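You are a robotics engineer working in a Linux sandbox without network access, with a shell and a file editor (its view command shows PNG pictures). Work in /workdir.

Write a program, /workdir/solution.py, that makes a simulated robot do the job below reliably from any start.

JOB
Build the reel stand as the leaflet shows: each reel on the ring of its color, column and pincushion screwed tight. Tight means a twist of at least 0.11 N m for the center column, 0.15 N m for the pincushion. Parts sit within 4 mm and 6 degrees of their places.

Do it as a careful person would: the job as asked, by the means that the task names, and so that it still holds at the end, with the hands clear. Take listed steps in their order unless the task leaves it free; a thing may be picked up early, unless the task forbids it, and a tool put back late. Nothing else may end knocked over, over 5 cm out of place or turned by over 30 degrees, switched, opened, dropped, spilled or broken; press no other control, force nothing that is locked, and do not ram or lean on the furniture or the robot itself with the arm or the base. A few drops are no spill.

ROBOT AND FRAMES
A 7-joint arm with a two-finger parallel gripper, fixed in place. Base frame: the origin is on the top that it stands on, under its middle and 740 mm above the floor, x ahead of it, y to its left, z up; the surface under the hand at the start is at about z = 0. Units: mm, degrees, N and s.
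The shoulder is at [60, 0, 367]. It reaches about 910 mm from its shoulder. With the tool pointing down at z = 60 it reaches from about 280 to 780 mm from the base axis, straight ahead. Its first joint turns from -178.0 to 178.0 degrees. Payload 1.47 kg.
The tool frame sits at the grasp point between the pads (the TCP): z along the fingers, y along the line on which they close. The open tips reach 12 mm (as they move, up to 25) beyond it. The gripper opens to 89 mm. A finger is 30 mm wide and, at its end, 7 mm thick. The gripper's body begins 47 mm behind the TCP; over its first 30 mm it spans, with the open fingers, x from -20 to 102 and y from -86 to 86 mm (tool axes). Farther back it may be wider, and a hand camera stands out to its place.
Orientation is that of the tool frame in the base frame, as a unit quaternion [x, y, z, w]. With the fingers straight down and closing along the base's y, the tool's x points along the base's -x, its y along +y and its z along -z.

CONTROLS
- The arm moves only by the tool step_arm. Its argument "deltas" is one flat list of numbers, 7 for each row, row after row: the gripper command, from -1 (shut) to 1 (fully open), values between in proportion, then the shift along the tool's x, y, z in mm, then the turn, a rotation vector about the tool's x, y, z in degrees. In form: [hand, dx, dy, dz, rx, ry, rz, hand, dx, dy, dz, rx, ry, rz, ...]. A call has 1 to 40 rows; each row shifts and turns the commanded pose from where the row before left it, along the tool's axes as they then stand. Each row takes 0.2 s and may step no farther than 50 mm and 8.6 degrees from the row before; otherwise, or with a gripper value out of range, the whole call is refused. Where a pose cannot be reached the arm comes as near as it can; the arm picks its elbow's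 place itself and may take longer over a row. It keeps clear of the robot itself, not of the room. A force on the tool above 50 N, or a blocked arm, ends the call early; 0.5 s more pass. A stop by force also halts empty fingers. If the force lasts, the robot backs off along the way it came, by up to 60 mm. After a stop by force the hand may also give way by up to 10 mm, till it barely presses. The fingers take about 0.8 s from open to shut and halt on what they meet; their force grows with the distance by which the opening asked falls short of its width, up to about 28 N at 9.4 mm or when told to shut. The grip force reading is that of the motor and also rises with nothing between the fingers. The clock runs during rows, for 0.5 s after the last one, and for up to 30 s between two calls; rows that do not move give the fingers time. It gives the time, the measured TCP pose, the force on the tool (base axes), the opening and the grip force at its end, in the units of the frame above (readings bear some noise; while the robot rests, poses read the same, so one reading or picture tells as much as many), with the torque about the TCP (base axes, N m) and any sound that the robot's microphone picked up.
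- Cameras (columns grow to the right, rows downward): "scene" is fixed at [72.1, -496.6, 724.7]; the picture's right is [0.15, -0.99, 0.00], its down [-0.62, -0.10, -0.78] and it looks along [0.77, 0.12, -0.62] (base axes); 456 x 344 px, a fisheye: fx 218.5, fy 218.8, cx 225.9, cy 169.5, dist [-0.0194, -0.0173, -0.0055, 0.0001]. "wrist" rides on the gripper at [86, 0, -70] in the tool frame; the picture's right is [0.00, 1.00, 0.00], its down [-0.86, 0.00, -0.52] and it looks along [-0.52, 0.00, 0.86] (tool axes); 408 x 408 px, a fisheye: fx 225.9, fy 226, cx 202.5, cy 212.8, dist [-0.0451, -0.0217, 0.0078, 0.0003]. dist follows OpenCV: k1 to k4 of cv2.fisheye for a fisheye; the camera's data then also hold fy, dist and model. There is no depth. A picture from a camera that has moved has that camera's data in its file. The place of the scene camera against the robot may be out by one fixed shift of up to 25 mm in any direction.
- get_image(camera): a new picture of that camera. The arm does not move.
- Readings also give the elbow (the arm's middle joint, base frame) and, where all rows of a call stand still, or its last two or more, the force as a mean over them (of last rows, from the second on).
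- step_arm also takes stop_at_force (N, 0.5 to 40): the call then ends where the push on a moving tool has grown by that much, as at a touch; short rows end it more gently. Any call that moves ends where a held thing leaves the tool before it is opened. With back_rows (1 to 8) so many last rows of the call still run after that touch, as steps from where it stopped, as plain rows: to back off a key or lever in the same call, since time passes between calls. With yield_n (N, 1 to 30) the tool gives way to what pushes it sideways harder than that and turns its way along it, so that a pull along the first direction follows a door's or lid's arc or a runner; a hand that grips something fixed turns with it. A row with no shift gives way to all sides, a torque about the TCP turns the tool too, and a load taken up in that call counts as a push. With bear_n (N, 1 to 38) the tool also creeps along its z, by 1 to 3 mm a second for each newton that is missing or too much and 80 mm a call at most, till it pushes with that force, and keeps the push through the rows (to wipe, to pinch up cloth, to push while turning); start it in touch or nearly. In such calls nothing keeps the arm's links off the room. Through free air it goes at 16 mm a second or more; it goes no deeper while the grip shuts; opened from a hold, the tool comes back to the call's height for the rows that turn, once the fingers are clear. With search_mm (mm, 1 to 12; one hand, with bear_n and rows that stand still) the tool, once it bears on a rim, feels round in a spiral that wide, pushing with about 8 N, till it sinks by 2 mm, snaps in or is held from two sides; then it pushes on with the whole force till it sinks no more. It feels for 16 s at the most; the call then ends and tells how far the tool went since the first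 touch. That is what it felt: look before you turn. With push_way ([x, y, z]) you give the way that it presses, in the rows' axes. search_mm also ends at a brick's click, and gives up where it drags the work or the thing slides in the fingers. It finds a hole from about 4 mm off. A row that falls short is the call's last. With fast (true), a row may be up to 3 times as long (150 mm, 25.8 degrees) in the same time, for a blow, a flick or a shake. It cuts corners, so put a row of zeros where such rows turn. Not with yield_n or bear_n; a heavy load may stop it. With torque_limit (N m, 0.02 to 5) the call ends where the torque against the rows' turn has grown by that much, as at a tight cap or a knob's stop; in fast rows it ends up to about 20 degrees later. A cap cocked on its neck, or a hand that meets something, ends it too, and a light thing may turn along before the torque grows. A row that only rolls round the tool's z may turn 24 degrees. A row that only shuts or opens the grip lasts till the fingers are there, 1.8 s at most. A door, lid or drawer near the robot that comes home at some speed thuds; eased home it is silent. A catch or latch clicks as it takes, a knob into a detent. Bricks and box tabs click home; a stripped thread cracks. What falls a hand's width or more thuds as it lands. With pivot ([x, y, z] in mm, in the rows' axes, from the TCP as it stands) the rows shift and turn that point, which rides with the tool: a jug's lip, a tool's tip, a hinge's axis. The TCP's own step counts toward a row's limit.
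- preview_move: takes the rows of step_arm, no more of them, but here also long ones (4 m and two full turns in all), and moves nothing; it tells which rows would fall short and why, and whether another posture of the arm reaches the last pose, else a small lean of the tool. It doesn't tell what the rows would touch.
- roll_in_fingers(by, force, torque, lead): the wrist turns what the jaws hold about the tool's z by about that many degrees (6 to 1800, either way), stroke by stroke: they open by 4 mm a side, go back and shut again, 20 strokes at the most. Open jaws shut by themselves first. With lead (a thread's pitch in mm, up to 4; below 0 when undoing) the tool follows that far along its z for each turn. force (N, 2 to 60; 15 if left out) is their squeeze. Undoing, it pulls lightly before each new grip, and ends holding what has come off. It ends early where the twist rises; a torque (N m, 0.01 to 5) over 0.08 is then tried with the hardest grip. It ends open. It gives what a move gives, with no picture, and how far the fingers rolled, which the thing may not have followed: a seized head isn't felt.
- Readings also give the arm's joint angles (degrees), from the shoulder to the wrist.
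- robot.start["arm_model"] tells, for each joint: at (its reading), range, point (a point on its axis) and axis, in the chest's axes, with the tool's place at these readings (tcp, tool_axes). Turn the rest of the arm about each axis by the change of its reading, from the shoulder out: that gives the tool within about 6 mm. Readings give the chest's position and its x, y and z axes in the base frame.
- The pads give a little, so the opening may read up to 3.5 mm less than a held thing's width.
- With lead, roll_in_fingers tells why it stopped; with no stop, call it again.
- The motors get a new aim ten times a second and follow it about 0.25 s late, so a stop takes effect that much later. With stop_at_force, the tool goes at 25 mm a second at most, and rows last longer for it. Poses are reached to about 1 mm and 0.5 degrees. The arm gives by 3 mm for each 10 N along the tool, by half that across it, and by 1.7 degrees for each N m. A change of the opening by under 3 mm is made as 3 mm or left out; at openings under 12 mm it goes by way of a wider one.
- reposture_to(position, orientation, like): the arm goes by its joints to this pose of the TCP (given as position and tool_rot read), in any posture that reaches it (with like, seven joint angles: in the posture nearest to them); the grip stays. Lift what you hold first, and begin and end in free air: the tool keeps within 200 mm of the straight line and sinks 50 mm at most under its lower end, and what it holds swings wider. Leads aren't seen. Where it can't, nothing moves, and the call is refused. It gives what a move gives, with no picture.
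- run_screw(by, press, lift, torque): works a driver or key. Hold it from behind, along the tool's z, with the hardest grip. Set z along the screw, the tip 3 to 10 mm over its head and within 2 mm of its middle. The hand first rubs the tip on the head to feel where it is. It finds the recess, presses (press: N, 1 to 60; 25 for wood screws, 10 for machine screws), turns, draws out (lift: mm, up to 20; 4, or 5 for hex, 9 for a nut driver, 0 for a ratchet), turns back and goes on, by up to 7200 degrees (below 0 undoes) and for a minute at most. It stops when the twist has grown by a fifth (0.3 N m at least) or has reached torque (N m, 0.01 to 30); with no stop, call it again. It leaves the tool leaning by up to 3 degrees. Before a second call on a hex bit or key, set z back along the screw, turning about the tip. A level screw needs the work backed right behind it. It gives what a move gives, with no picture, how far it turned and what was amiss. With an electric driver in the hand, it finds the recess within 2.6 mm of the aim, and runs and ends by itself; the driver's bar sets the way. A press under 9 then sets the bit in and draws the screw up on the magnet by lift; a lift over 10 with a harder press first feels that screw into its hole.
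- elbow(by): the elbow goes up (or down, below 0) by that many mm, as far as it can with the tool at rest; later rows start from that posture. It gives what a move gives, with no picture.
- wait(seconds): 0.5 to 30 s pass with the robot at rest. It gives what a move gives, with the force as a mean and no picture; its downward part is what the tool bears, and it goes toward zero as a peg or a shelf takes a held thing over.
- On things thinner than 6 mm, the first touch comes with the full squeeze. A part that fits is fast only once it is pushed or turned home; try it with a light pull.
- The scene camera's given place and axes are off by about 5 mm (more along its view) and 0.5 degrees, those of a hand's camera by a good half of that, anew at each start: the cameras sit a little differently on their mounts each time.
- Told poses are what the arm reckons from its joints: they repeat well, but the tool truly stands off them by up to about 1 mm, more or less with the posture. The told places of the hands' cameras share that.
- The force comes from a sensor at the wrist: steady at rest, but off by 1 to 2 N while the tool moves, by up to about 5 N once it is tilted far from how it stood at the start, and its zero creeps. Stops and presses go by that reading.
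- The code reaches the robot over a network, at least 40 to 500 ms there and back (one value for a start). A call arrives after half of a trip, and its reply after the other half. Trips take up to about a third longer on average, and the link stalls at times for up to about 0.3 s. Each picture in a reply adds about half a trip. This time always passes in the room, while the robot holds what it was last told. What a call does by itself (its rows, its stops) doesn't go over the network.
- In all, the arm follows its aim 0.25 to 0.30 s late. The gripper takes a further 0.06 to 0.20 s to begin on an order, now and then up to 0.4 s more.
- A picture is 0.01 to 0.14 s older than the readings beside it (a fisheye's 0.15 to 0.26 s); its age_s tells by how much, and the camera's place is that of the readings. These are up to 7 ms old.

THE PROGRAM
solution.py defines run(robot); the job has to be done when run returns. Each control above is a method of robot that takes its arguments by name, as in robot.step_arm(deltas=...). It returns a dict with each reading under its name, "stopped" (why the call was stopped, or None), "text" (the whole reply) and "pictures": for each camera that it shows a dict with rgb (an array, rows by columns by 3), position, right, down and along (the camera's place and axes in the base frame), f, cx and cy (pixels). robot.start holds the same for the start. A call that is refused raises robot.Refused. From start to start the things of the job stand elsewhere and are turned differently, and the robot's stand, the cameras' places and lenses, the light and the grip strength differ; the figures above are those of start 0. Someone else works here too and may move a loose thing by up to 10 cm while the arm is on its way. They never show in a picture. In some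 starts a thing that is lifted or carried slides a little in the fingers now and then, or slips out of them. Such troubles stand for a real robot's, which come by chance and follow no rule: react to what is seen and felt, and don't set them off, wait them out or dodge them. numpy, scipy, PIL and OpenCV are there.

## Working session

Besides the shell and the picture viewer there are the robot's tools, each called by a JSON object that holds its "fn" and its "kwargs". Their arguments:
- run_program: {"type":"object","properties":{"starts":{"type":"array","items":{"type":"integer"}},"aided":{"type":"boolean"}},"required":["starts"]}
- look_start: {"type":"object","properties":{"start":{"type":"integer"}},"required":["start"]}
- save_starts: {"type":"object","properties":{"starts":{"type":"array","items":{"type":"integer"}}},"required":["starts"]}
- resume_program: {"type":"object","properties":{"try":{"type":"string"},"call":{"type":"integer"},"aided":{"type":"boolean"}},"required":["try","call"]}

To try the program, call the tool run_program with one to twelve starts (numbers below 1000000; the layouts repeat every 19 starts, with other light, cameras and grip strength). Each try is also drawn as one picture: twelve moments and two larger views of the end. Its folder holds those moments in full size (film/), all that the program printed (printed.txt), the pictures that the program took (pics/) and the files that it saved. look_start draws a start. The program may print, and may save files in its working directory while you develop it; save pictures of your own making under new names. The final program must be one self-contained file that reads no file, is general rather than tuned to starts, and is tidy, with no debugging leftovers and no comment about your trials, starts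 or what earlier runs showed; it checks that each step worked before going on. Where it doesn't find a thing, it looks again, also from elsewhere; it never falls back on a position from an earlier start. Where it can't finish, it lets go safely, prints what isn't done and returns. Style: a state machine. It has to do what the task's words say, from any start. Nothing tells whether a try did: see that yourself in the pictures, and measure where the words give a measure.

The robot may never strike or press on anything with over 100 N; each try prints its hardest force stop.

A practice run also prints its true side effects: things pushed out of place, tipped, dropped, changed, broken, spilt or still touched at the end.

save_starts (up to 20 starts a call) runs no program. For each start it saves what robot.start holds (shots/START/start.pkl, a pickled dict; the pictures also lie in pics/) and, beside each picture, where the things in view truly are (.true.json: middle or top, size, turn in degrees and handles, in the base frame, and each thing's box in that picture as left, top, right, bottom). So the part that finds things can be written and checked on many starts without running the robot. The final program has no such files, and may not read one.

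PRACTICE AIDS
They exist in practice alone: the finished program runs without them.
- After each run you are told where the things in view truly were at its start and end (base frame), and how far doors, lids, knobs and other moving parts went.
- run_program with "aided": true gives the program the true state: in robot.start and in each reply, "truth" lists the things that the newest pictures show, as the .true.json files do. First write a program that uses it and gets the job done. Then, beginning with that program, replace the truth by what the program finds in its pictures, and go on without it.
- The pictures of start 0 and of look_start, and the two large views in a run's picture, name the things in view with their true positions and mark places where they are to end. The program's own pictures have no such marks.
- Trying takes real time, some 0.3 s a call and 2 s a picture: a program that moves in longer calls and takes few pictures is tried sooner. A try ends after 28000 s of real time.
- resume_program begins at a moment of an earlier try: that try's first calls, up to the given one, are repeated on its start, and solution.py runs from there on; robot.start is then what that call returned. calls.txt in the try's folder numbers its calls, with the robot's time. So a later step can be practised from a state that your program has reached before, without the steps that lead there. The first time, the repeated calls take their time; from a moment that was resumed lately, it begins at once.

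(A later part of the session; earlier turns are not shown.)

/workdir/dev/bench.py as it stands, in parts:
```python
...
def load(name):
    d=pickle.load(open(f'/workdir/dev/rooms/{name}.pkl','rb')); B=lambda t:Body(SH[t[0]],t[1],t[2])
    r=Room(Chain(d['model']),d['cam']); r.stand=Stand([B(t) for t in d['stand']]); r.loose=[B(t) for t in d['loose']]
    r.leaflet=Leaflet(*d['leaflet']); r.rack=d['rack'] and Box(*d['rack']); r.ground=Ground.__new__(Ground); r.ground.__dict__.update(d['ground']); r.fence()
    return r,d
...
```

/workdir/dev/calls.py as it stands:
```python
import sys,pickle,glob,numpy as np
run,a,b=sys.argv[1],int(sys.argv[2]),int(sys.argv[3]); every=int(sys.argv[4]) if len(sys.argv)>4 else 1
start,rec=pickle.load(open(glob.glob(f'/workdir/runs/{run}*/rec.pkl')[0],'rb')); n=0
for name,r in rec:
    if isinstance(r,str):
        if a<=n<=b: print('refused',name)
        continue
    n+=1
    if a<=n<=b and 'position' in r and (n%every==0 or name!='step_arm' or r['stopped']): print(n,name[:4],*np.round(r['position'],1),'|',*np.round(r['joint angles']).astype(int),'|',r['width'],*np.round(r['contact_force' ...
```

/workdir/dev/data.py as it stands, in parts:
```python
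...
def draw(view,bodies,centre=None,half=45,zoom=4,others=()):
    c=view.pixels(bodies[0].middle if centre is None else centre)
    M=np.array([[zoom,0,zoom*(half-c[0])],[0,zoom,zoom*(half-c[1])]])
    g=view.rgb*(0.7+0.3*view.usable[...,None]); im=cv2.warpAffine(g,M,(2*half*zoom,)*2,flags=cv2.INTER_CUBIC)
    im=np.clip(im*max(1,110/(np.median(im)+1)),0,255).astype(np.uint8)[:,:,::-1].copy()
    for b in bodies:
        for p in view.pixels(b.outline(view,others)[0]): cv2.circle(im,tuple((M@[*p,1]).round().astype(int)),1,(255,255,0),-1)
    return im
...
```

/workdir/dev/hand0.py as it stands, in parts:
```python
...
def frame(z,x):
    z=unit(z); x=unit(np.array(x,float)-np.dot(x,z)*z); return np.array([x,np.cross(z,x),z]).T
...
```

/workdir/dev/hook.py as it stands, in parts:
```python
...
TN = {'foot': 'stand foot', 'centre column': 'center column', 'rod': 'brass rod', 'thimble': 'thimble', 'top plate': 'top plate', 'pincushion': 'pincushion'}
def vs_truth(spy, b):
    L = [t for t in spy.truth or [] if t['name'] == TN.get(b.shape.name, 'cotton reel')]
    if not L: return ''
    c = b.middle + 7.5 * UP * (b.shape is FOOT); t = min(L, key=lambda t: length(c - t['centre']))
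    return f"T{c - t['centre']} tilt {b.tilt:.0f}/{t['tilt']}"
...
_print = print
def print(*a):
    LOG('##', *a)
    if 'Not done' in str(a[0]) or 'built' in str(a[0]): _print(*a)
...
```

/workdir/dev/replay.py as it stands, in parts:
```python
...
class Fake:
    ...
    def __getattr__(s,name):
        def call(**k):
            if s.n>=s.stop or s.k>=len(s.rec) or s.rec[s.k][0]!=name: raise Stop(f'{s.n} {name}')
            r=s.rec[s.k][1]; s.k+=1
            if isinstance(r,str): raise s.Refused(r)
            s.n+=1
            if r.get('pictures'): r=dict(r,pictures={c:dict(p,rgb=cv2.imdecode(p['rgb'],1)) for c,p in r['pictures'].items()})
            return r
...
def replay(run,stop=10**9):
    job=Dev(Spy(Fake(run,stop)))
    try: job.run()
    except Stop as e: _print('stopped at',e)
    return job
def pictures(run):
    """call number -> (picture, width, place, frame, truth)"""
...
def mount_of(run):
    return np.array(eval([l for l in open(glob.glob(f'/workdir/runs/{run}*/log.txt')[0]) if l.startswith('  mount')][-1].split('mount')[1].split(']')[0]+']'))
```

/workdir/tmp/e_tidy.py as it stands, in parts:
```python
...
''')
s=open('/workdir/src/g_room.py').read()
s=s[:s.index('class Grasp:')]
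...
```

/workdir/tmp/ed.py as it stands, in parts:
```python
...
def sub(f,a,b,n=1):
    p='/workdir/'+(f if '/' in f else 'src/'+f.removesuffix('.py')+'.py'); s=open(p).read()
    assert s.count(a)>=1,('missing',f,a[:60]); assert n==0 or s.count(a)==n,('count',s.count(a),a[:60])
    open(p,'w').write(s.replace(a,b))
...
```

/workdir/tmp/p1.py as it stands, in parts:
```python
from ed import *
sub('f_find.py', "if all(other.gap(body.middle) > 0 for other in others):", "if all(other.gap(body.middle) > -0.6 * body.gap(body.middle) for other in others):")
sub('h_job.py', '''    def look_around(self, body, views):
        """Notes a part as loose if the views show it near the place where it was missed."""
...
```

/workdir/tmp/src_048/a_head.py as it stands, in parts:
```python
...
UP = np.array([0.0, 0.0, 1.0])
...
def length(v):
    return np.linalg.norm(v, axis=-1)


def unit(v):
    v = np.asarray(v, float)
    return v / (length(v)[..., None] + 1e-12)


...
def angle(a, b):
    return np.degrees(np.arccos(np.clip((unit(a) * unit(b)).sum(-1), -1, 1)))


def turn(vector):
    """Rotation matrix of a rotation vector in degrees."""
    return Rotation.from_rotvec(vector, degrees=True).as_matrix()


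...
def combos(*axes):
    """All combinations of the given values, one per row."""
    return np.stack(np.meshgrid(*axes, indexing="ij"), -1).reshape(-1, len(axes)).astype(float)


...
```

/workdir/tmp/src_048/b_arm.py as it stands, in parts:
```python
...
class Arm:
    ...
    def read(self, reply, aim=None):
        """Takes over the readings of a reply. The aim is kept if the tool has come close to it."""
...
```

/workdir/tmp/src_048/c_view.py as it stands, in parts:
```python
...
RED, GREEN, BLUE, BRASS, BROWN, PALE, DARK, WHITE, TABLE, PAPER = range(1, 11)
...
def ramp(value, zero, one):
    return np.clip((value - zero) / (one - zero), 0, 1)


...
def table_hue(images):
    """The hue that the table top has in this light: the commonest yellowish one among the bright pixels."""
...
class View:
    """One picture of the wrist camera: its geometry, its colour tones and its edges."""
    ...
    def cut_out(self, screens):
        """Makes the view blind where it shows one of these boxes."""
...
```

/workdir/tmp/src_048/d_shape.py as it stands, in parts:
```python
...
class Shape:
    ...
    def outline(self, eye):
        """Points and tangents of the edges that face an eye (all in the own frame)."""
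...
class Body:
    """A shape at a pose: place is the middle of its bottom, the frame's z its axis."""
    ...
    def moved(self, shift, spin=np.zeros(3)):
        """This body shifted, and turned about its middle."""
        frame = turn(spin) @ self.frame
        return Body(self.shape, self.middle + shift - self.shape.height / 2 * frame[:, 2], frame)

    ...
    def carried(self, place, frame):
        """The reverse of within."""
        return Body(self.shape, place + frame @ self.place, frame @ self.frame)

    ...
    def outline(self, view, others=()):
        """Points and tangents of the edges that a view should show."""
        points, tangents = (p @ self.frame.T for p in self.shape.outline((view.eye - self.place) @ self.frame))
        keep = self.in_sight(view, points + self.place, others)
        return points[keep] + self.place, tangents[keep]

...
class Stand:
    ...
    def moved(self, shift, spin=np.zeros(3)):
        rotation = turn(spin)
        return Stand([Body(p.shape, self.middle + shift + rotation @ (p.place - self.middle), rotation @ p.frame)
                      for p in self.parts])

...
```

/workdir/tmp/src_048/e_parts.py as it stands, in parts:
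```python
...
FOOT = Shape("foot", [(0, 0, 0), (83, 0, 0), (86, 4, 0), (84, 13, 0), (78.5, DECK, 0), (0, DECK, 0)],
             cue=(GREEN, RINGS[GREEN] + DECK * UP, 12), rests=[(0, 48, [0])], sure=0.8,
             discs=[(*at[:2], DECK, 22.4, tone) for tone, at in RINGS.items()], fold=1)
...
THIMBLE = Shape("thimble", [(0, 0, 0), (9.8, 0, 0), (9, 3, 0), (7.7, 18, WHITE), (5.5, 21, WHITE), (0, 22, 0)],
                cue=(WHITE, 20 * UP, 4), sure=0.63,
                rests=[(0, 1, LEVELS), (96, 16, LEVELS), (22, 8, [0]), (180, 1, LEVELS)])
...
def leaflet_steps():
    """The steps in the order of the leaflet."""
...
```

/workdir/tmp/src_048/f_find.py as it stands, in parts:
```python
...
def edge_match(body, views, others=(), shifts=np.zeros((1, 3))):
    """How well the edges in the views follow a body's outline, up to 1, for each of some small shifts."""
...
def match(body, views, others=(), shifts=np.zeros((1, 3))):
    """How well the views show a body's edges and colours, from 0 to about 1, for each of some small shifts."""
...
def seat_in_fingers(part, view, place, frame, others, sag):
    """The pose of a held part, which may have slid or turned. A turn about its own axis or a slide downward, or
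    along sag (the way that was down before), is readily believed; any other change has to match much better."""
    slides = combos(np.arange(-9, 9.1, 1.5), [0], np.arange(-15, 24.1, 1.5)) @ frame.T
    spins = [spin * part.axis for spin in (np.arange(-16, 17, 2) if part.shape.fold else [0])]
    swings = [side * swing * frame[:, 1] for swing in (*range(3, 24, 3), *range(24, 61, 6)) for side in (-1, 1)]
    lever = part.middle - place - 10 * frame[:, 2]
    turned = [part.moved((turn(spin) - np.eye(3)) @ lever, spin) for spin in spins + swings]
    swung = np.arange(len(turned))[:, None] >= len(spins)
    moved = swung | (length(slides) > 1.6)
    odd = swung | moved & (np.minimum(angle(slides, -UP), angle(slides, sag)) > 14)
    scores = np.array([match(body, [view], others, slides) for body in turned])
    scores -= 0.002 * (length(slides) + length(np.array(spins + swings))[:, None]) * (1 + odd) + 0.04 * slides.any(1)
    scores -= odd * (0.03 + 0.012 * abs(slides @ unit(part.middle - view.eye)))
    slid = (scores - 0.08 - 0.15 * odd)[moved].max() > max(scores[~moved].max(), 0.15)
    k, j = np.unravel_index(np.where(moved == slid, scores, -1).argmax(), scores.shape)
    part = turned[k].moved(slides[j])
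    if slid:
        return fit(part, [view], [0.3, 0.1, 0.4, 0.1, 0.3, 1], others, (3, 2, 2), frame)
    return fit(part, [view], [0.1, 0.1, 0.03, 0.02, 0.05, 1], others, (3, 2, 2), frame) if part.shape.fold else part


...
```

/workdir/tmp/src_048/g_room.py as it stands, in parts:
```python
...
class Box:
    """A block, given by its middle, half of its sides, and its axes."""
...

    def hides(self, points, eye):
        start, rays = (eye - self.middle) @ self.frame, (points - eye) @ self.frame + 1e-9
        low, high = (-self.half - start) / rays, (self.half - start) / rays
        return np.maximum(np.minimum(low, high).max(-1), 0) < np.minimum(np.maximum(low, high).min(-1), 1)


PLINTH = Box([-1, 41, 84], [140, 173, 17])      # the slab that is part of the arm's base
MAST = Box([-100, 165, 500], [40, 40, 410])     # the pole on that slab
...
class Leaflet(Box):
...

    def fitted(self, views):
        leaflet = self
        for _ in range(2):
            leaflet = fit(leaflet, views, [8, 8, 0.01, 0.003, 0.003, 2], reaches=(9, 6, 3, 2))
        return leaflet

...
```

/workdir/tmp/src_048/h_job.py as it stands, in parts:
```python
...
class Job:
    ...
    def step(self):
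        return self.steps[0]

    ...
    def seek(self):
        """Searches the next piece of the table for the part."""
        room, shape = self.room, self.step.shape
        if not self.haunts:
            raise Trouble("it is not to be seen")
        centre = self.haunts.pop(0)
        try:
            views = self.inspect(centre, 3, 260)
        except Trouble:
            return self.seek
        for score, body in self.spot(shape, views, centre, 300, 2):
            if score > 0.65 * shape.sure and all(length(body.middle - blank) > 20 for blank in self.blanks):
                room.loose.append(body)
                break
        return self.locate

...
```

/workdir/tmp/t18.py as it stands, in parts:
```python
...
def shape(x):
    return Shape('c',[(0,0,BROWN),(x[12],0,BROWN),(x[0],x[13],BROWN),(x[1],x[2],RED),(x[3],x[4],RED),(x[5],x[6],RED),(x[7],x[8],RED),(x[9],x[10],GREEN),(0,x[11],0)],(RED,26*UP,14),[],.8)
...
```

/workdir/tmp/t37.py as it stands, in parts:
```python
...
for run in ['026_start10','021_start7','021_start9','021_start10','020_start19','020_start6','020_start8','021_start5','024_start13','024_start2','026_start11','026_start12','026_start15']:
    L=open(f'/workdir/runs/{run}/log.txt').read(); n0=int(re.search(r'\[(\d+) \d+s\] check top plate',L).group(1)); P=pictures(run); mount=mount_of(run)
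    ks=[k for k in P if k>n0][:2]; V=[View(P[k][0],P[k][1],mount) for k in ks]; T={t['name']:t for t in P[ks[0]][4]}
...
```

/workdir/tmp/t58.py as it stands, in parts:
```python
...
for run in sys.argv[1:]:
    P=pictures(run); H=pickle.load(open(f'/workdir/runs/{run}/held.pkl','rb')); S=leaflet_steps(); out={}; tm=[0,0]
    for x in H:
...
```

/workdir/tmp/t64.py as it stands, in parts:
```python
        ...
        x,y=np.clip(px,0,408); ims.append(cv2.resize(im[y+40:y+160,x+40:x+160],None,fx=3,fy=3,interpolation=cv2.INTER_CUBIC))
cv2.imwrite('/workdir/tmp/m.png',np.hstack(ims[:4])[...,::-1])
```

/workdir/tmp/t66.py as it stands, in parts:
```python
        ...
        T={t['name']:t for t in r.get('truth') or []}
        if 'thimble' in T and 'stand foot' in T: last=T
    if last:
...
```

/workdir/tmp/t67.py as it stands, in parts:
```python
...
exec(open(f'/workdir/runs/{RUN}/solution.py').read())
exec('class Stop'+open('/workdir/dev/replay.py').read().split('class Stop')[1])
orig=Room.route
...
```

```bash
cd /workdir; cat > tmp/t70.py <<'E'
exec(open('/workdir/dev/replay.py').read())
out=[]
for run in sys.argv[2:]:
    try: H=pickle.load(open(f'/workdir/runs/{run}/held.pkl','rb'))
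    except Exception: continue
    P=pictures(run); S=leaflet_steps(); st=Fake(run).start
    hue=table_hue([st['pictures']['wrist']['rgb']]) if 'wrist' in st.get('pictures',{}) else np.array([.135,-.24])
    for x in H:
        if x[0] not in P: continue
        p=P[x[0]]; k=[s.name for s in S].index(x[1]); ft=[t for t in p[4] or [] if t['name']=='stand foot']; tt=[t for t in p[4] or [] if t['name']==TN.get(S[k].shape.name,'cotton reel')]
        if not tt: continue
        view=View(p[0],p[1],x[4],hue); part=Body(S[k].shape,x[2],x[3]).carried(p[2],p[3]); others=[]
        if ft and length((part.middle-ft[0]['centre'])[:2])<90:
            c=np.array(ft[0]['centre'])*[1,1,0]
            foot=max((Body(FOOT,c,turn((ft[0]['yaw']+a)*UP)) for a in (0,90,180,270)),key=lambda f:match(f,[view])[0])
            others=[foot]+[Body(s.shape,s.spot+s.home*UP).carried(foot.place,foot.frame) for s in S[:k]]
        t=min(tt,key=lambda q:length(q['centre']-part.middle)); place,frame=p[2],p[3]
        if length(t['centre']-part.middle)>35: continue
        slides = combos(np.arange(-9, 9.1, 1.5), [0], np.arange(-15, 24.1, 1.5)) @ frame.T
        spins = [spin * part.axis for spin in (np.arange(-16, 17, 2) if part.shape.fold else [0])]
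        swings = [side * swing * frame[:, 1] for swing in (*range(3, 24, 3), *range(24, 61, 6)) for side in (-1, 1)]
        lever = part.middle - place - 10 * frame[:, 2]
        turned = [part.moved((turn(spin) - np.eye(3)) @ lever, spin) for spin in spins + swings]
        scores = np.array([match(body, [view], others, slides) for body in turned]).astype(np.float32)
        out.append(dict(run=run,n=x[0],name=S[k].shape.name,sure=S[k].shape.sure,scores=scores,slides=slides,turns=np.array(spins+swings),nspin=len(spins),mids=np.array([b.middle for b in turned]),tilts=np.array([b.tilt for b in turned]),sight=unit(part.middle-view.eye),truth=np.array(t['centre']),ttilt=t['tilt'],frame=frame))
pickle.dump(out,open(sys.argv[1],'wb'))
E
export OMP_NUM_THREADS=1; R=$(ls runs | grep -E "^0(27|28|31|32|34|36|42|48)_"); A=$(echo "$R" | awk 'NR%2'); B=$(echo "$R" | awk 'NR%2==0'); (timeout 3000 python3 tmp/t70.py tmp/h1.pkl $A > tmp/o1.txt 2>&1 &  timeout 3000 python3 tmp/t70.py tmp/h2.pkl $B > tmp/o2.txt 2>&1; wait; tail -3 tmp/o1.txt tmp/o2.txt; ls -la tmp/h?.pkl)
```

```text
-rw-r--r-- 1 agent agent 64651131 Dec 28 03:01 tmp/h1.pkl
-rw-r--r-- 1 agent agent 71009623 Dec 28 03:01 tmp/h2.pkltail: option used in invalid context -- 3
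```

```bash
cd /workdir; cat tmp/o1.txt tmp/o2.txt | tail -5; cat > tmp/t71.py <<'E'
exec(open('/workdir/src/a_head.py').read()); import pickle,collections
D=pickle.load(open('tmp/h1.pkl','rb'))+pickle.load(open('tmp/h2.pkl','rb')); D=[d for d in D if not ('028_start21' in d['run'] and d['name']=='pincushion')]
def rule(d,v):
    slides,raw=d['slides'],d['scores']; swung=np.arange(len(raw))[:,None]>=d['nspin']; moved=swung|(length(slides)>1.6)
    odd=swung|moved&(angle(slides,-UP)>14)
    if v.get('clear'): odd=odd*ramp(raw,v['clear'][0],v['clear'][1])
    s=raw-0.002*(length(slides)+length(d['turns'])[:,None])*(1+odd)-0.04*slides.any(1)
    s=s-odd*(0.03+0.012*abs(slides@d['sight']))
    slid=(s-0.08-0.15*odd)[moved].max()>max(s[~moved].max(),0.15)
    k,j=np.unravel_index(np.where(moved==slid,s,-1).argmax(),s.shape)
    e=d['mids'][k]+slides[j]-d['truth']
    return length(e),length(e[:2]),raw[k,j],abs(d['tilts'][k]-d['ttilt'])
base=[rule(d,{}) for d in D]; print(len(D),sum(b[0]>3 for b in base))
for v in [dict(clear=(0.8,0.65)),dict(clear=(0.9,0.75)),dict(clear=(0.7,0.55))]:
    print(v)
    for d,b in zip(D,base):
        r=rule(d,v)
        if abs(r[0]-b[0])>1.2 or abs(r[3]-b[3])>3: print(' ',d['run'][1:3]+d['run'][9:],d['n'],d['name'][:6],np.round(b,1),np.round(r,1))
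E
python3 tmp/t71.py | head -90
```

```text
2352 118
{'clear': (0.8, 0.65)}Traceback (most recent call last):
  File "/workdir/tmp/t71.py", line 17, in <module>
    r=rule(d,v)
  File "/workdir/tmp/t71.py", line 6, in rule
    if v.get('clear'): odd=odd*ramp(raw,v['clear'][0],v['clear'][1])
                               ^^^^
NameError: name 'ramp' is not defined
```

```bash
cd /workdir; sed -i '1a ramp=lambda v,a,b: np.clip((v-a)/(b-a),0,1)' tmp/t71.py; python3 tmp/t71.py | cut -c1-80 | head -70
```

```text
2352 118
{'clear': (0.8, 0.65)}
  271 504 red re [2.5 0.7 0.8 0.1] [4.  4.  0.8 0.1]
  3266 310 rod [13.4  9.2  0.7 14.1] [31.9 20.6  0.8 17.1]
  3270 91 centre [2.7 2.4 0.7 2.8] [4.  4.  0.8 2.8]
  3474 123 centre [1.3 1.3 0.7 0.7] [5.4 5.1 0.8 5.2]
  4291 91 centre [3.1 2.6 0.5 5.4] [1.6 1.2 0.8 3.4]
  4291 96 centre [4.3 3.4 0.6 5.8] [1.1 0.8 0.8 3.2]
  4291 386 rod [0.8 0.5 0.6 0.7] [ 9.7  9.5  0.7 11.2]
  48103 746 pincus [7.8 3.7 0.6 0.4] [1.1 0.8 0.9 0.4]
  48103 749 pincus [9.  4.8 0.6 0.1] [1.8 1.1 0.9 0.1]
  48103 752 pincus [8.6 4.5 0.6 0.1] [2.3 1.5 0.9 0.1]
  48103 756 pincus [8.6 4.4 0.6 0.1] [2.3 1.6 0.9 0.1]
  3477 566 red re [0.7 0.7 0.8 0.1] [2.5 2.1 0.9 0.1]
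{'clear': (0.9, 0.75)}
  4291 96 centre [4.3 3.4 0.6 5.8] [1.1 0.8 0.8 3.2]
  48103 746 pincus [7.8 3.7 0.6 0.4] [1.1 0.8 0.9 0.4]
  48103 749 pincus [9.  4.8 0.6 0.1] [1.8 1.1 0.9 0.1]
  48103 756 pincus [8.6 4.4 0.6 0.1] [2.3 1.6 0.9 0.1]
{'clear': (0.7, 0.55)}
  271 122 centre [1.9 1.8 0.5 0.1] [3.8 3.8 0.7 6.1]
  271 504 red re [2.5 0.7 0.8 0.1] [4.  4.  0.8 0.1]
  3159 639 thimbl [1.5 0.5 0.5 0.1] [12.9 12.5  0.8 23.9]
  3266 131 centre [1.6 0.5 0.6 0. ] [7.  3.7 0.7 3. ]
  3270 91 centre [2.7 2.4 0.7 2.8] [4.  4.  0.8 2.8]
  3270 623 thimbl [0.8 0.4 0.2 0.8] [13.8 13.8  0.7 58.9]
  3474 123 centre [1.3 1.3 0.7 0.7] [5.4 5.1 0.8 5.2]
  3678 629 thimbl [2.  1.2 0.6 0.8] [12.3 12.2  0.7 23.2]
  3680 587 thimbl [3.7 0.9 0.3 0.8] [13.9 13.9  0.6 59.2]
  42100 754 thimbl [0.6 0.2 0.6 0.1] [ 2.9  2.5  0.7 15. ]
  4291 91 centre [3.1 2.6 0.5 5.4] [1.6 1.2 0.8 3.4]
  4291 96 centre [4.3 3.4 0.6 5.8] [1.1 0.8 0.8 3.2]
  4291 383 rod [1.1 0.2 0.6 0.8] [18.6 14.3  0.8  8. ]
  4291 386 rod [0.8 0.5 0.6 0.7] [ 9.7  9.5  0.7 11.2]
  4291 390 rod [0.8 0.7 0.4 0.9] [16.4 13.6  0.7 11. ]
  4296 517 blue r [0.9 0.8 0.6 0.9] [25.5  4.5  0.8 11. ]
  48103 168 centre [1.2 0.4 0.6 0.3] [4.3 2.7 0.7 0.3]
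  48103 746 pincus [7.8 3.7 0.6 0.4] [1.1 0.8 0.9 0.4]
  48103 749 pincus [9.  4.8 0.6 0.1] [1.8 1.1 0.9 0.1]
  48103 752 pincus [8.6 4.5 0.6 0.1] [2.3 1.5 0.9 0.1]
  48103 756 pincus [8.6 4.4 0.6 0.1] [2.3 1.6 0.9 0.1]
  273 710 thimbl [11.5 11.5  0.3  5.8] [13.  13.   0.6  6. ]
  3271 684 thimbl [1.4 0.5 0.6 0.1] [ 1.5  0.5  0.7 11.9]
  3477 566 red re [0.7 0.7 0.8 0.1] [2.5 2.1 0.9 0.1]
  48102 75 centre [1.6 0.9 0.6 0.8] [2.8 0.5 0.7 8.2]
  48102 83 centre [1.4 1.2 0.5 0.1] [3.1 2.6 0.7 8.9]
```

```bash
cd /workdir/tmp; cat > p2.py <<'E'
from ed import *
sub('f_find.py', '''    odd = swung | moved & (np.minimum(angle(slides, -UP), angle(slides, sag)) > 14)
    scores = np.array([match(body, [view], others, slides) for body in turned])
''', '''    scores = np.array([match(body, [view], others, slides) for body in turned])
    odd = (swung | moved & (np.minimum(angle(slides, -UP), angle(slides, sag)) > 14)) * ramp(scores, 0.9, 0.75)
''')
sub('f_find.py', "any other change has to match much better.", "any other change has to be plain to see.")
E
python3 p2.py; cd ..; cat > tmp/t72.py <<'E'
exec(open('/workdir/dev/replay.py').read())
run=sys.argv[1]; P=pictures(run); a,b=int(sys.argv[2]),int(sys.argv[3]); body=Body(THIMBLE,eval(sys.argv[4])); m=mount_of(run); ims=[];ts=[]
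hue=np.array(eval([l for l in open(f'/workdir/runs/{run}/log.txt') if l.startswith('  hue')][-1][6:]))
for n in P:
    if a<=n<=b:
        v=View(P[n][0],P[n][1],m,hue).cut_out([PLINTH]); ims.append(draw(v,[body],half=30,zoom=3)); _print(n,round(length(v.eye-body.middle)),edge_match(body,[v]).round(2).tolist(),match(body,[v]).round(2).tolist(),len(body.outline(v)[0]),end=' | ')
        v.rgb=np.dstack([v.tones[WHITE]]*3)*200; ts.append(draw(v,[],body.middle,half=30,zoom=3))
cv2.imwrite('/workdir/tmp/m.png',np.vstack([np.hstack(ims[:8]),np.hstack(ts[:8])]))
E
python3 tmp/t72.py 048_start106 643 690 "[153,-89,8]"
```

```text
645 273 [0.3] [0.24] 29 | 648 282 [0.28] [0.41] 31 | 651 260 [0.37] [0.52] 30 | 654 218 [0.33] [0.45] 30 | 657 217 [0.37] [0.36] 29 | 661 264 [0.42] [0.49] 29 | 670 150 [0.29] [0.22] 29 | 680 217 [0.29] [0.37] 30 | 683 238 [0.39] [0.55] 31 | 687 237 [0.32] [0.28] 30 | 
```

View /workdir/tmp/m.png

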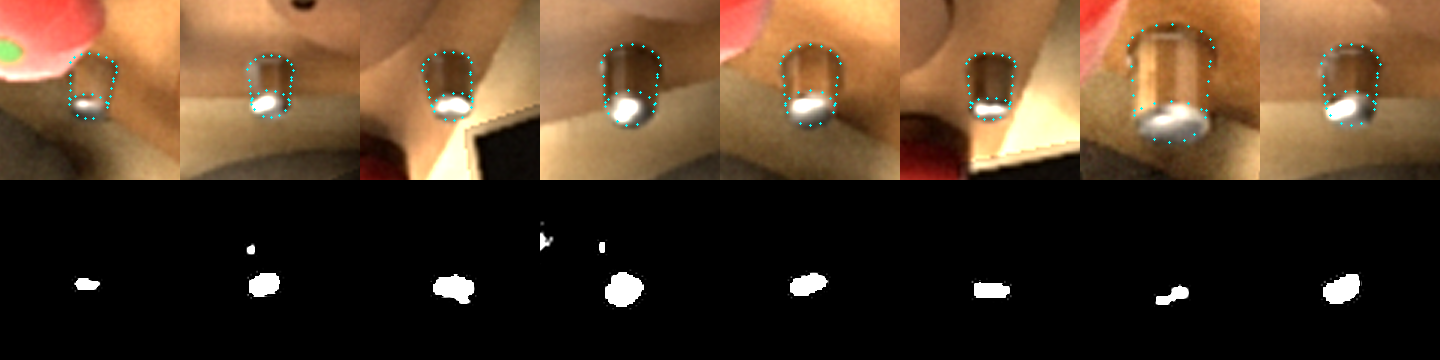

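```bash
cd /workdir; cat > tmp/t73.py <<'E'
import re,glob,collections
M=collections.defaultdict(list); S=collections.defaultdict(list); PK=collections.defaultdict(list)
for f in sorted(glob.glob('runs/0[234]*/log.txt')):
    if int(f[5:8])<26: continue
    L=open(f).read().split('\n'); lay=int(f.split('start')[1].split('/')[0])%19; first=True
    for i,l in enumerate(L):
        if 'pick thimble' in l and l[0]=='[' and first:
            g=[x for x in L[:i] if 'find thimble' in x][-1]; sc=re.findall(r'\(([-\d.]+), \[',g); M[lay].append(sc[0][1:]+('/'+sc[1][1:] if len(sc)>1 else '')); first=False
            pk=[x for x in L[i:i+5] if 'match pick' in x]; PK[lay].append(pk[0].split()[-1][1:] if pk else '-')
    g=[x for x in L if 'find thimble' in x]
    if g and any('survey' in x for x in L): S[lay].append('/'.join(s[1:] for s in re.findall(r'\(([-\d.]+), \[',g[0])[:2]))
for k in sorted(M): print(k,'S',*S[k],'| L',*M[k],'| P',*PK[k])
E
python3 tmp/t73.py
```

```text
0 S .59/.39 .61/.47 .59/.35 | L .62/.29 .63 .68 | P .57 .54 .55
1 S .67 .65 .67 | L .61/.34 .62/.36 .6/.38 | P .53 .50 .60
2 S .57/.39 .55/.29 .51/.42 .49/.4 | L .61/.38 .59/.26 .51/.22 .45/.18 | P .59 .58 .56 .49
3 S .6/.59 .57/.54 .45/.42 | L .58/.44 .58/.34 .55/.3 | P .30 .38 .38
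4 S .6/.35 .55/.51 | L .59/.38 .65 | P .68 .59
5 S .62/.41 .58/.42 .66 | L .6/.39 .57/.36 .61/.34 | P .66 .62 .65
6 S .61/.37 .6/.24 .62/.49 | L .66 .61/.37 .66 | P .41 .26 .58
7 S .64 .64 .64 | L .62/.31 .63 .7 | P .51 .41 .58
8 S .65 .62/.46 .57/.39 | L .61/.39 .58/.28 .57/.38 | P .49 .48 .40
9 S .69 .59/.28 .67 .69 | L .66 .64 .67 .71 | P .69 .71 .66 .66
10 S .67 .64 .68 | L .67 .67 .66 | P .44 .45 .64
11 S .45/.39 .4/.38 .54/.36 .38/.34 | L .58/.31 .53/.44 .6/.43 .48/.2 | P .25 .25 - .22
12 S .64 .64 .61/.5 .63 .61/.37 | L .68 .71 .64 .6/.38 .61/.34 | P .63 .33 .35 .57 .58
13 S .66 .67 | L .7 .68 | P .35 .41
14 S .57/.5 .58/.5 .61/.38 .63/.5 .57/.49 | L .52/.35 .5/.28 .52/.34 .5/.32 | P .33 .31 .30 .30
15 S .66 .58/.48 .58/.23 | L .69 .64 .58/.26 | P .55 .52 .36
16 S .58/.42 .58/.56 | L .61/.36 .63/.43 | P .35 .63
17 S .57/.4 .55/.32 .46/.37 .53/.3 | L .62/.4 .61/.33 .55/.35 | P .37 .49 .34
18 S .66 .65 .64 .66 | L .64 .63 .61/.32 | P .43 .49 .26
```

```bash
cd /workdir; python3 dev/calls.py 048_start106 686 697; python3 - <<'E'
import pickle
start,rec=pickle.load(open('/workdir/runs/048_start106/rec.pkl','rb')); n=0
for name,r in rec:
    if isinstance(r,str): continue
    n+=1
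    if n==693: print(r['text'][:500])
E
```

```text
686 step 222.0 -64.1 143.4 | -15 -23 4 173 -11 48 -22 | 88.8 0 -1 -1 
688 step 222.0 -64.2 143.4 | -15 -23 4 173 -11 48 -22 | 0.0 0 -1 -1 
689 step 222.0 -64.2 143.4 | -15 -23 4 173 -11 48 -22 | 0.0 0 -1 -1 
690 repo 221.7 -64.1 150.9 | -14 -25 5 173 -11 50 -22 | 0.0 0 -2 -1 
691 repo 156.8 -89.1 151.6 | -23 -12 4 166 -15 64 -9 | 0.0 0 -2 -1 
692 repo 157.9 -87.8 131.9 | -24 -6 3 166 -15 59 -8 | 0.0 0 -1 -1 
693 step 157.4 -87.3 118.6 | -24 -3 3 166 -16 56 -7 | 0.0 0 -1 -1 
694 step 157.4 -87.3 118.6 | -24 -3 3 166 -16 56 -7 | 0.0 0 -1 -1 
695 step 157.4 -87.3 118.6 | -24 -3 3 166 -16 56 -7 | 26.9 0 -1 -1 
696 step 157.4 -87.3 118.6 | -24 -3 3 166 -16 56 -7 | 26.9 0 -1 -1 
697 step 189.5 -87.3 157.4 | -22 -7 4 160 -12 66 -9 | 26.9 0 -1 -1 
t: 1070.6
position: [157.4, -87.3, 118.6]
tool_rot: [0.94, 0.0, -0.34, 0.002]
contact_force: [0.2, -1.2, -0.9]
wrist_torque: [0.14, 0.12, -0.12]
width: 0.0
grip_force: 23.0
joint angles: [-24.0, -2.6, 2.7, 165.9, -16.5, 55.7, -7.2]
elbow: [97.0, -14.3, 662.2]
out of reach, approached as far as the arm can: row 4 (row 4: the arm would meet the robot's body; short by 5.0 mm and 0.0 degrees)
joints allow a turn about the tool's z of: [180.0, -160.0]
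chest position: [0.0, -0.3, 367.0]
chest axes: [[
```

```bash
cd /workdir/tmp; cat > p3.py <<'E'
from ed import *
sub('g_room.py', '''    def fitted(self, views):
        leaflet = self
''', '''    def hides(self, points, eye):
        """With a margin, so that no strip of paper is left when it is cut out of a picture."""
        return Box(self.middle, self.half + 5, self.frame).hides(points, eye)

    def fitted(self, views):
        leaflet = self
''')
sub('h_job.py', '''            if score > 0.65 * shape.sure and all(length(body.middle - blank) > 20 for blank in self.blanks):
''', '''            fresh = all(length(body.middle - blank) > 20 for blank in self.blanks)
            if fresh and score > shape.sure * (0.65 - 0.03 * self.step.failures):
''')
E
python3 p3.py; cd ..; ./build.sh; awk 'length>120{print FILENAME":"FNR": "$0}' src/*.py; cp -r src tmp/src_049
```

```text
(no output)
```

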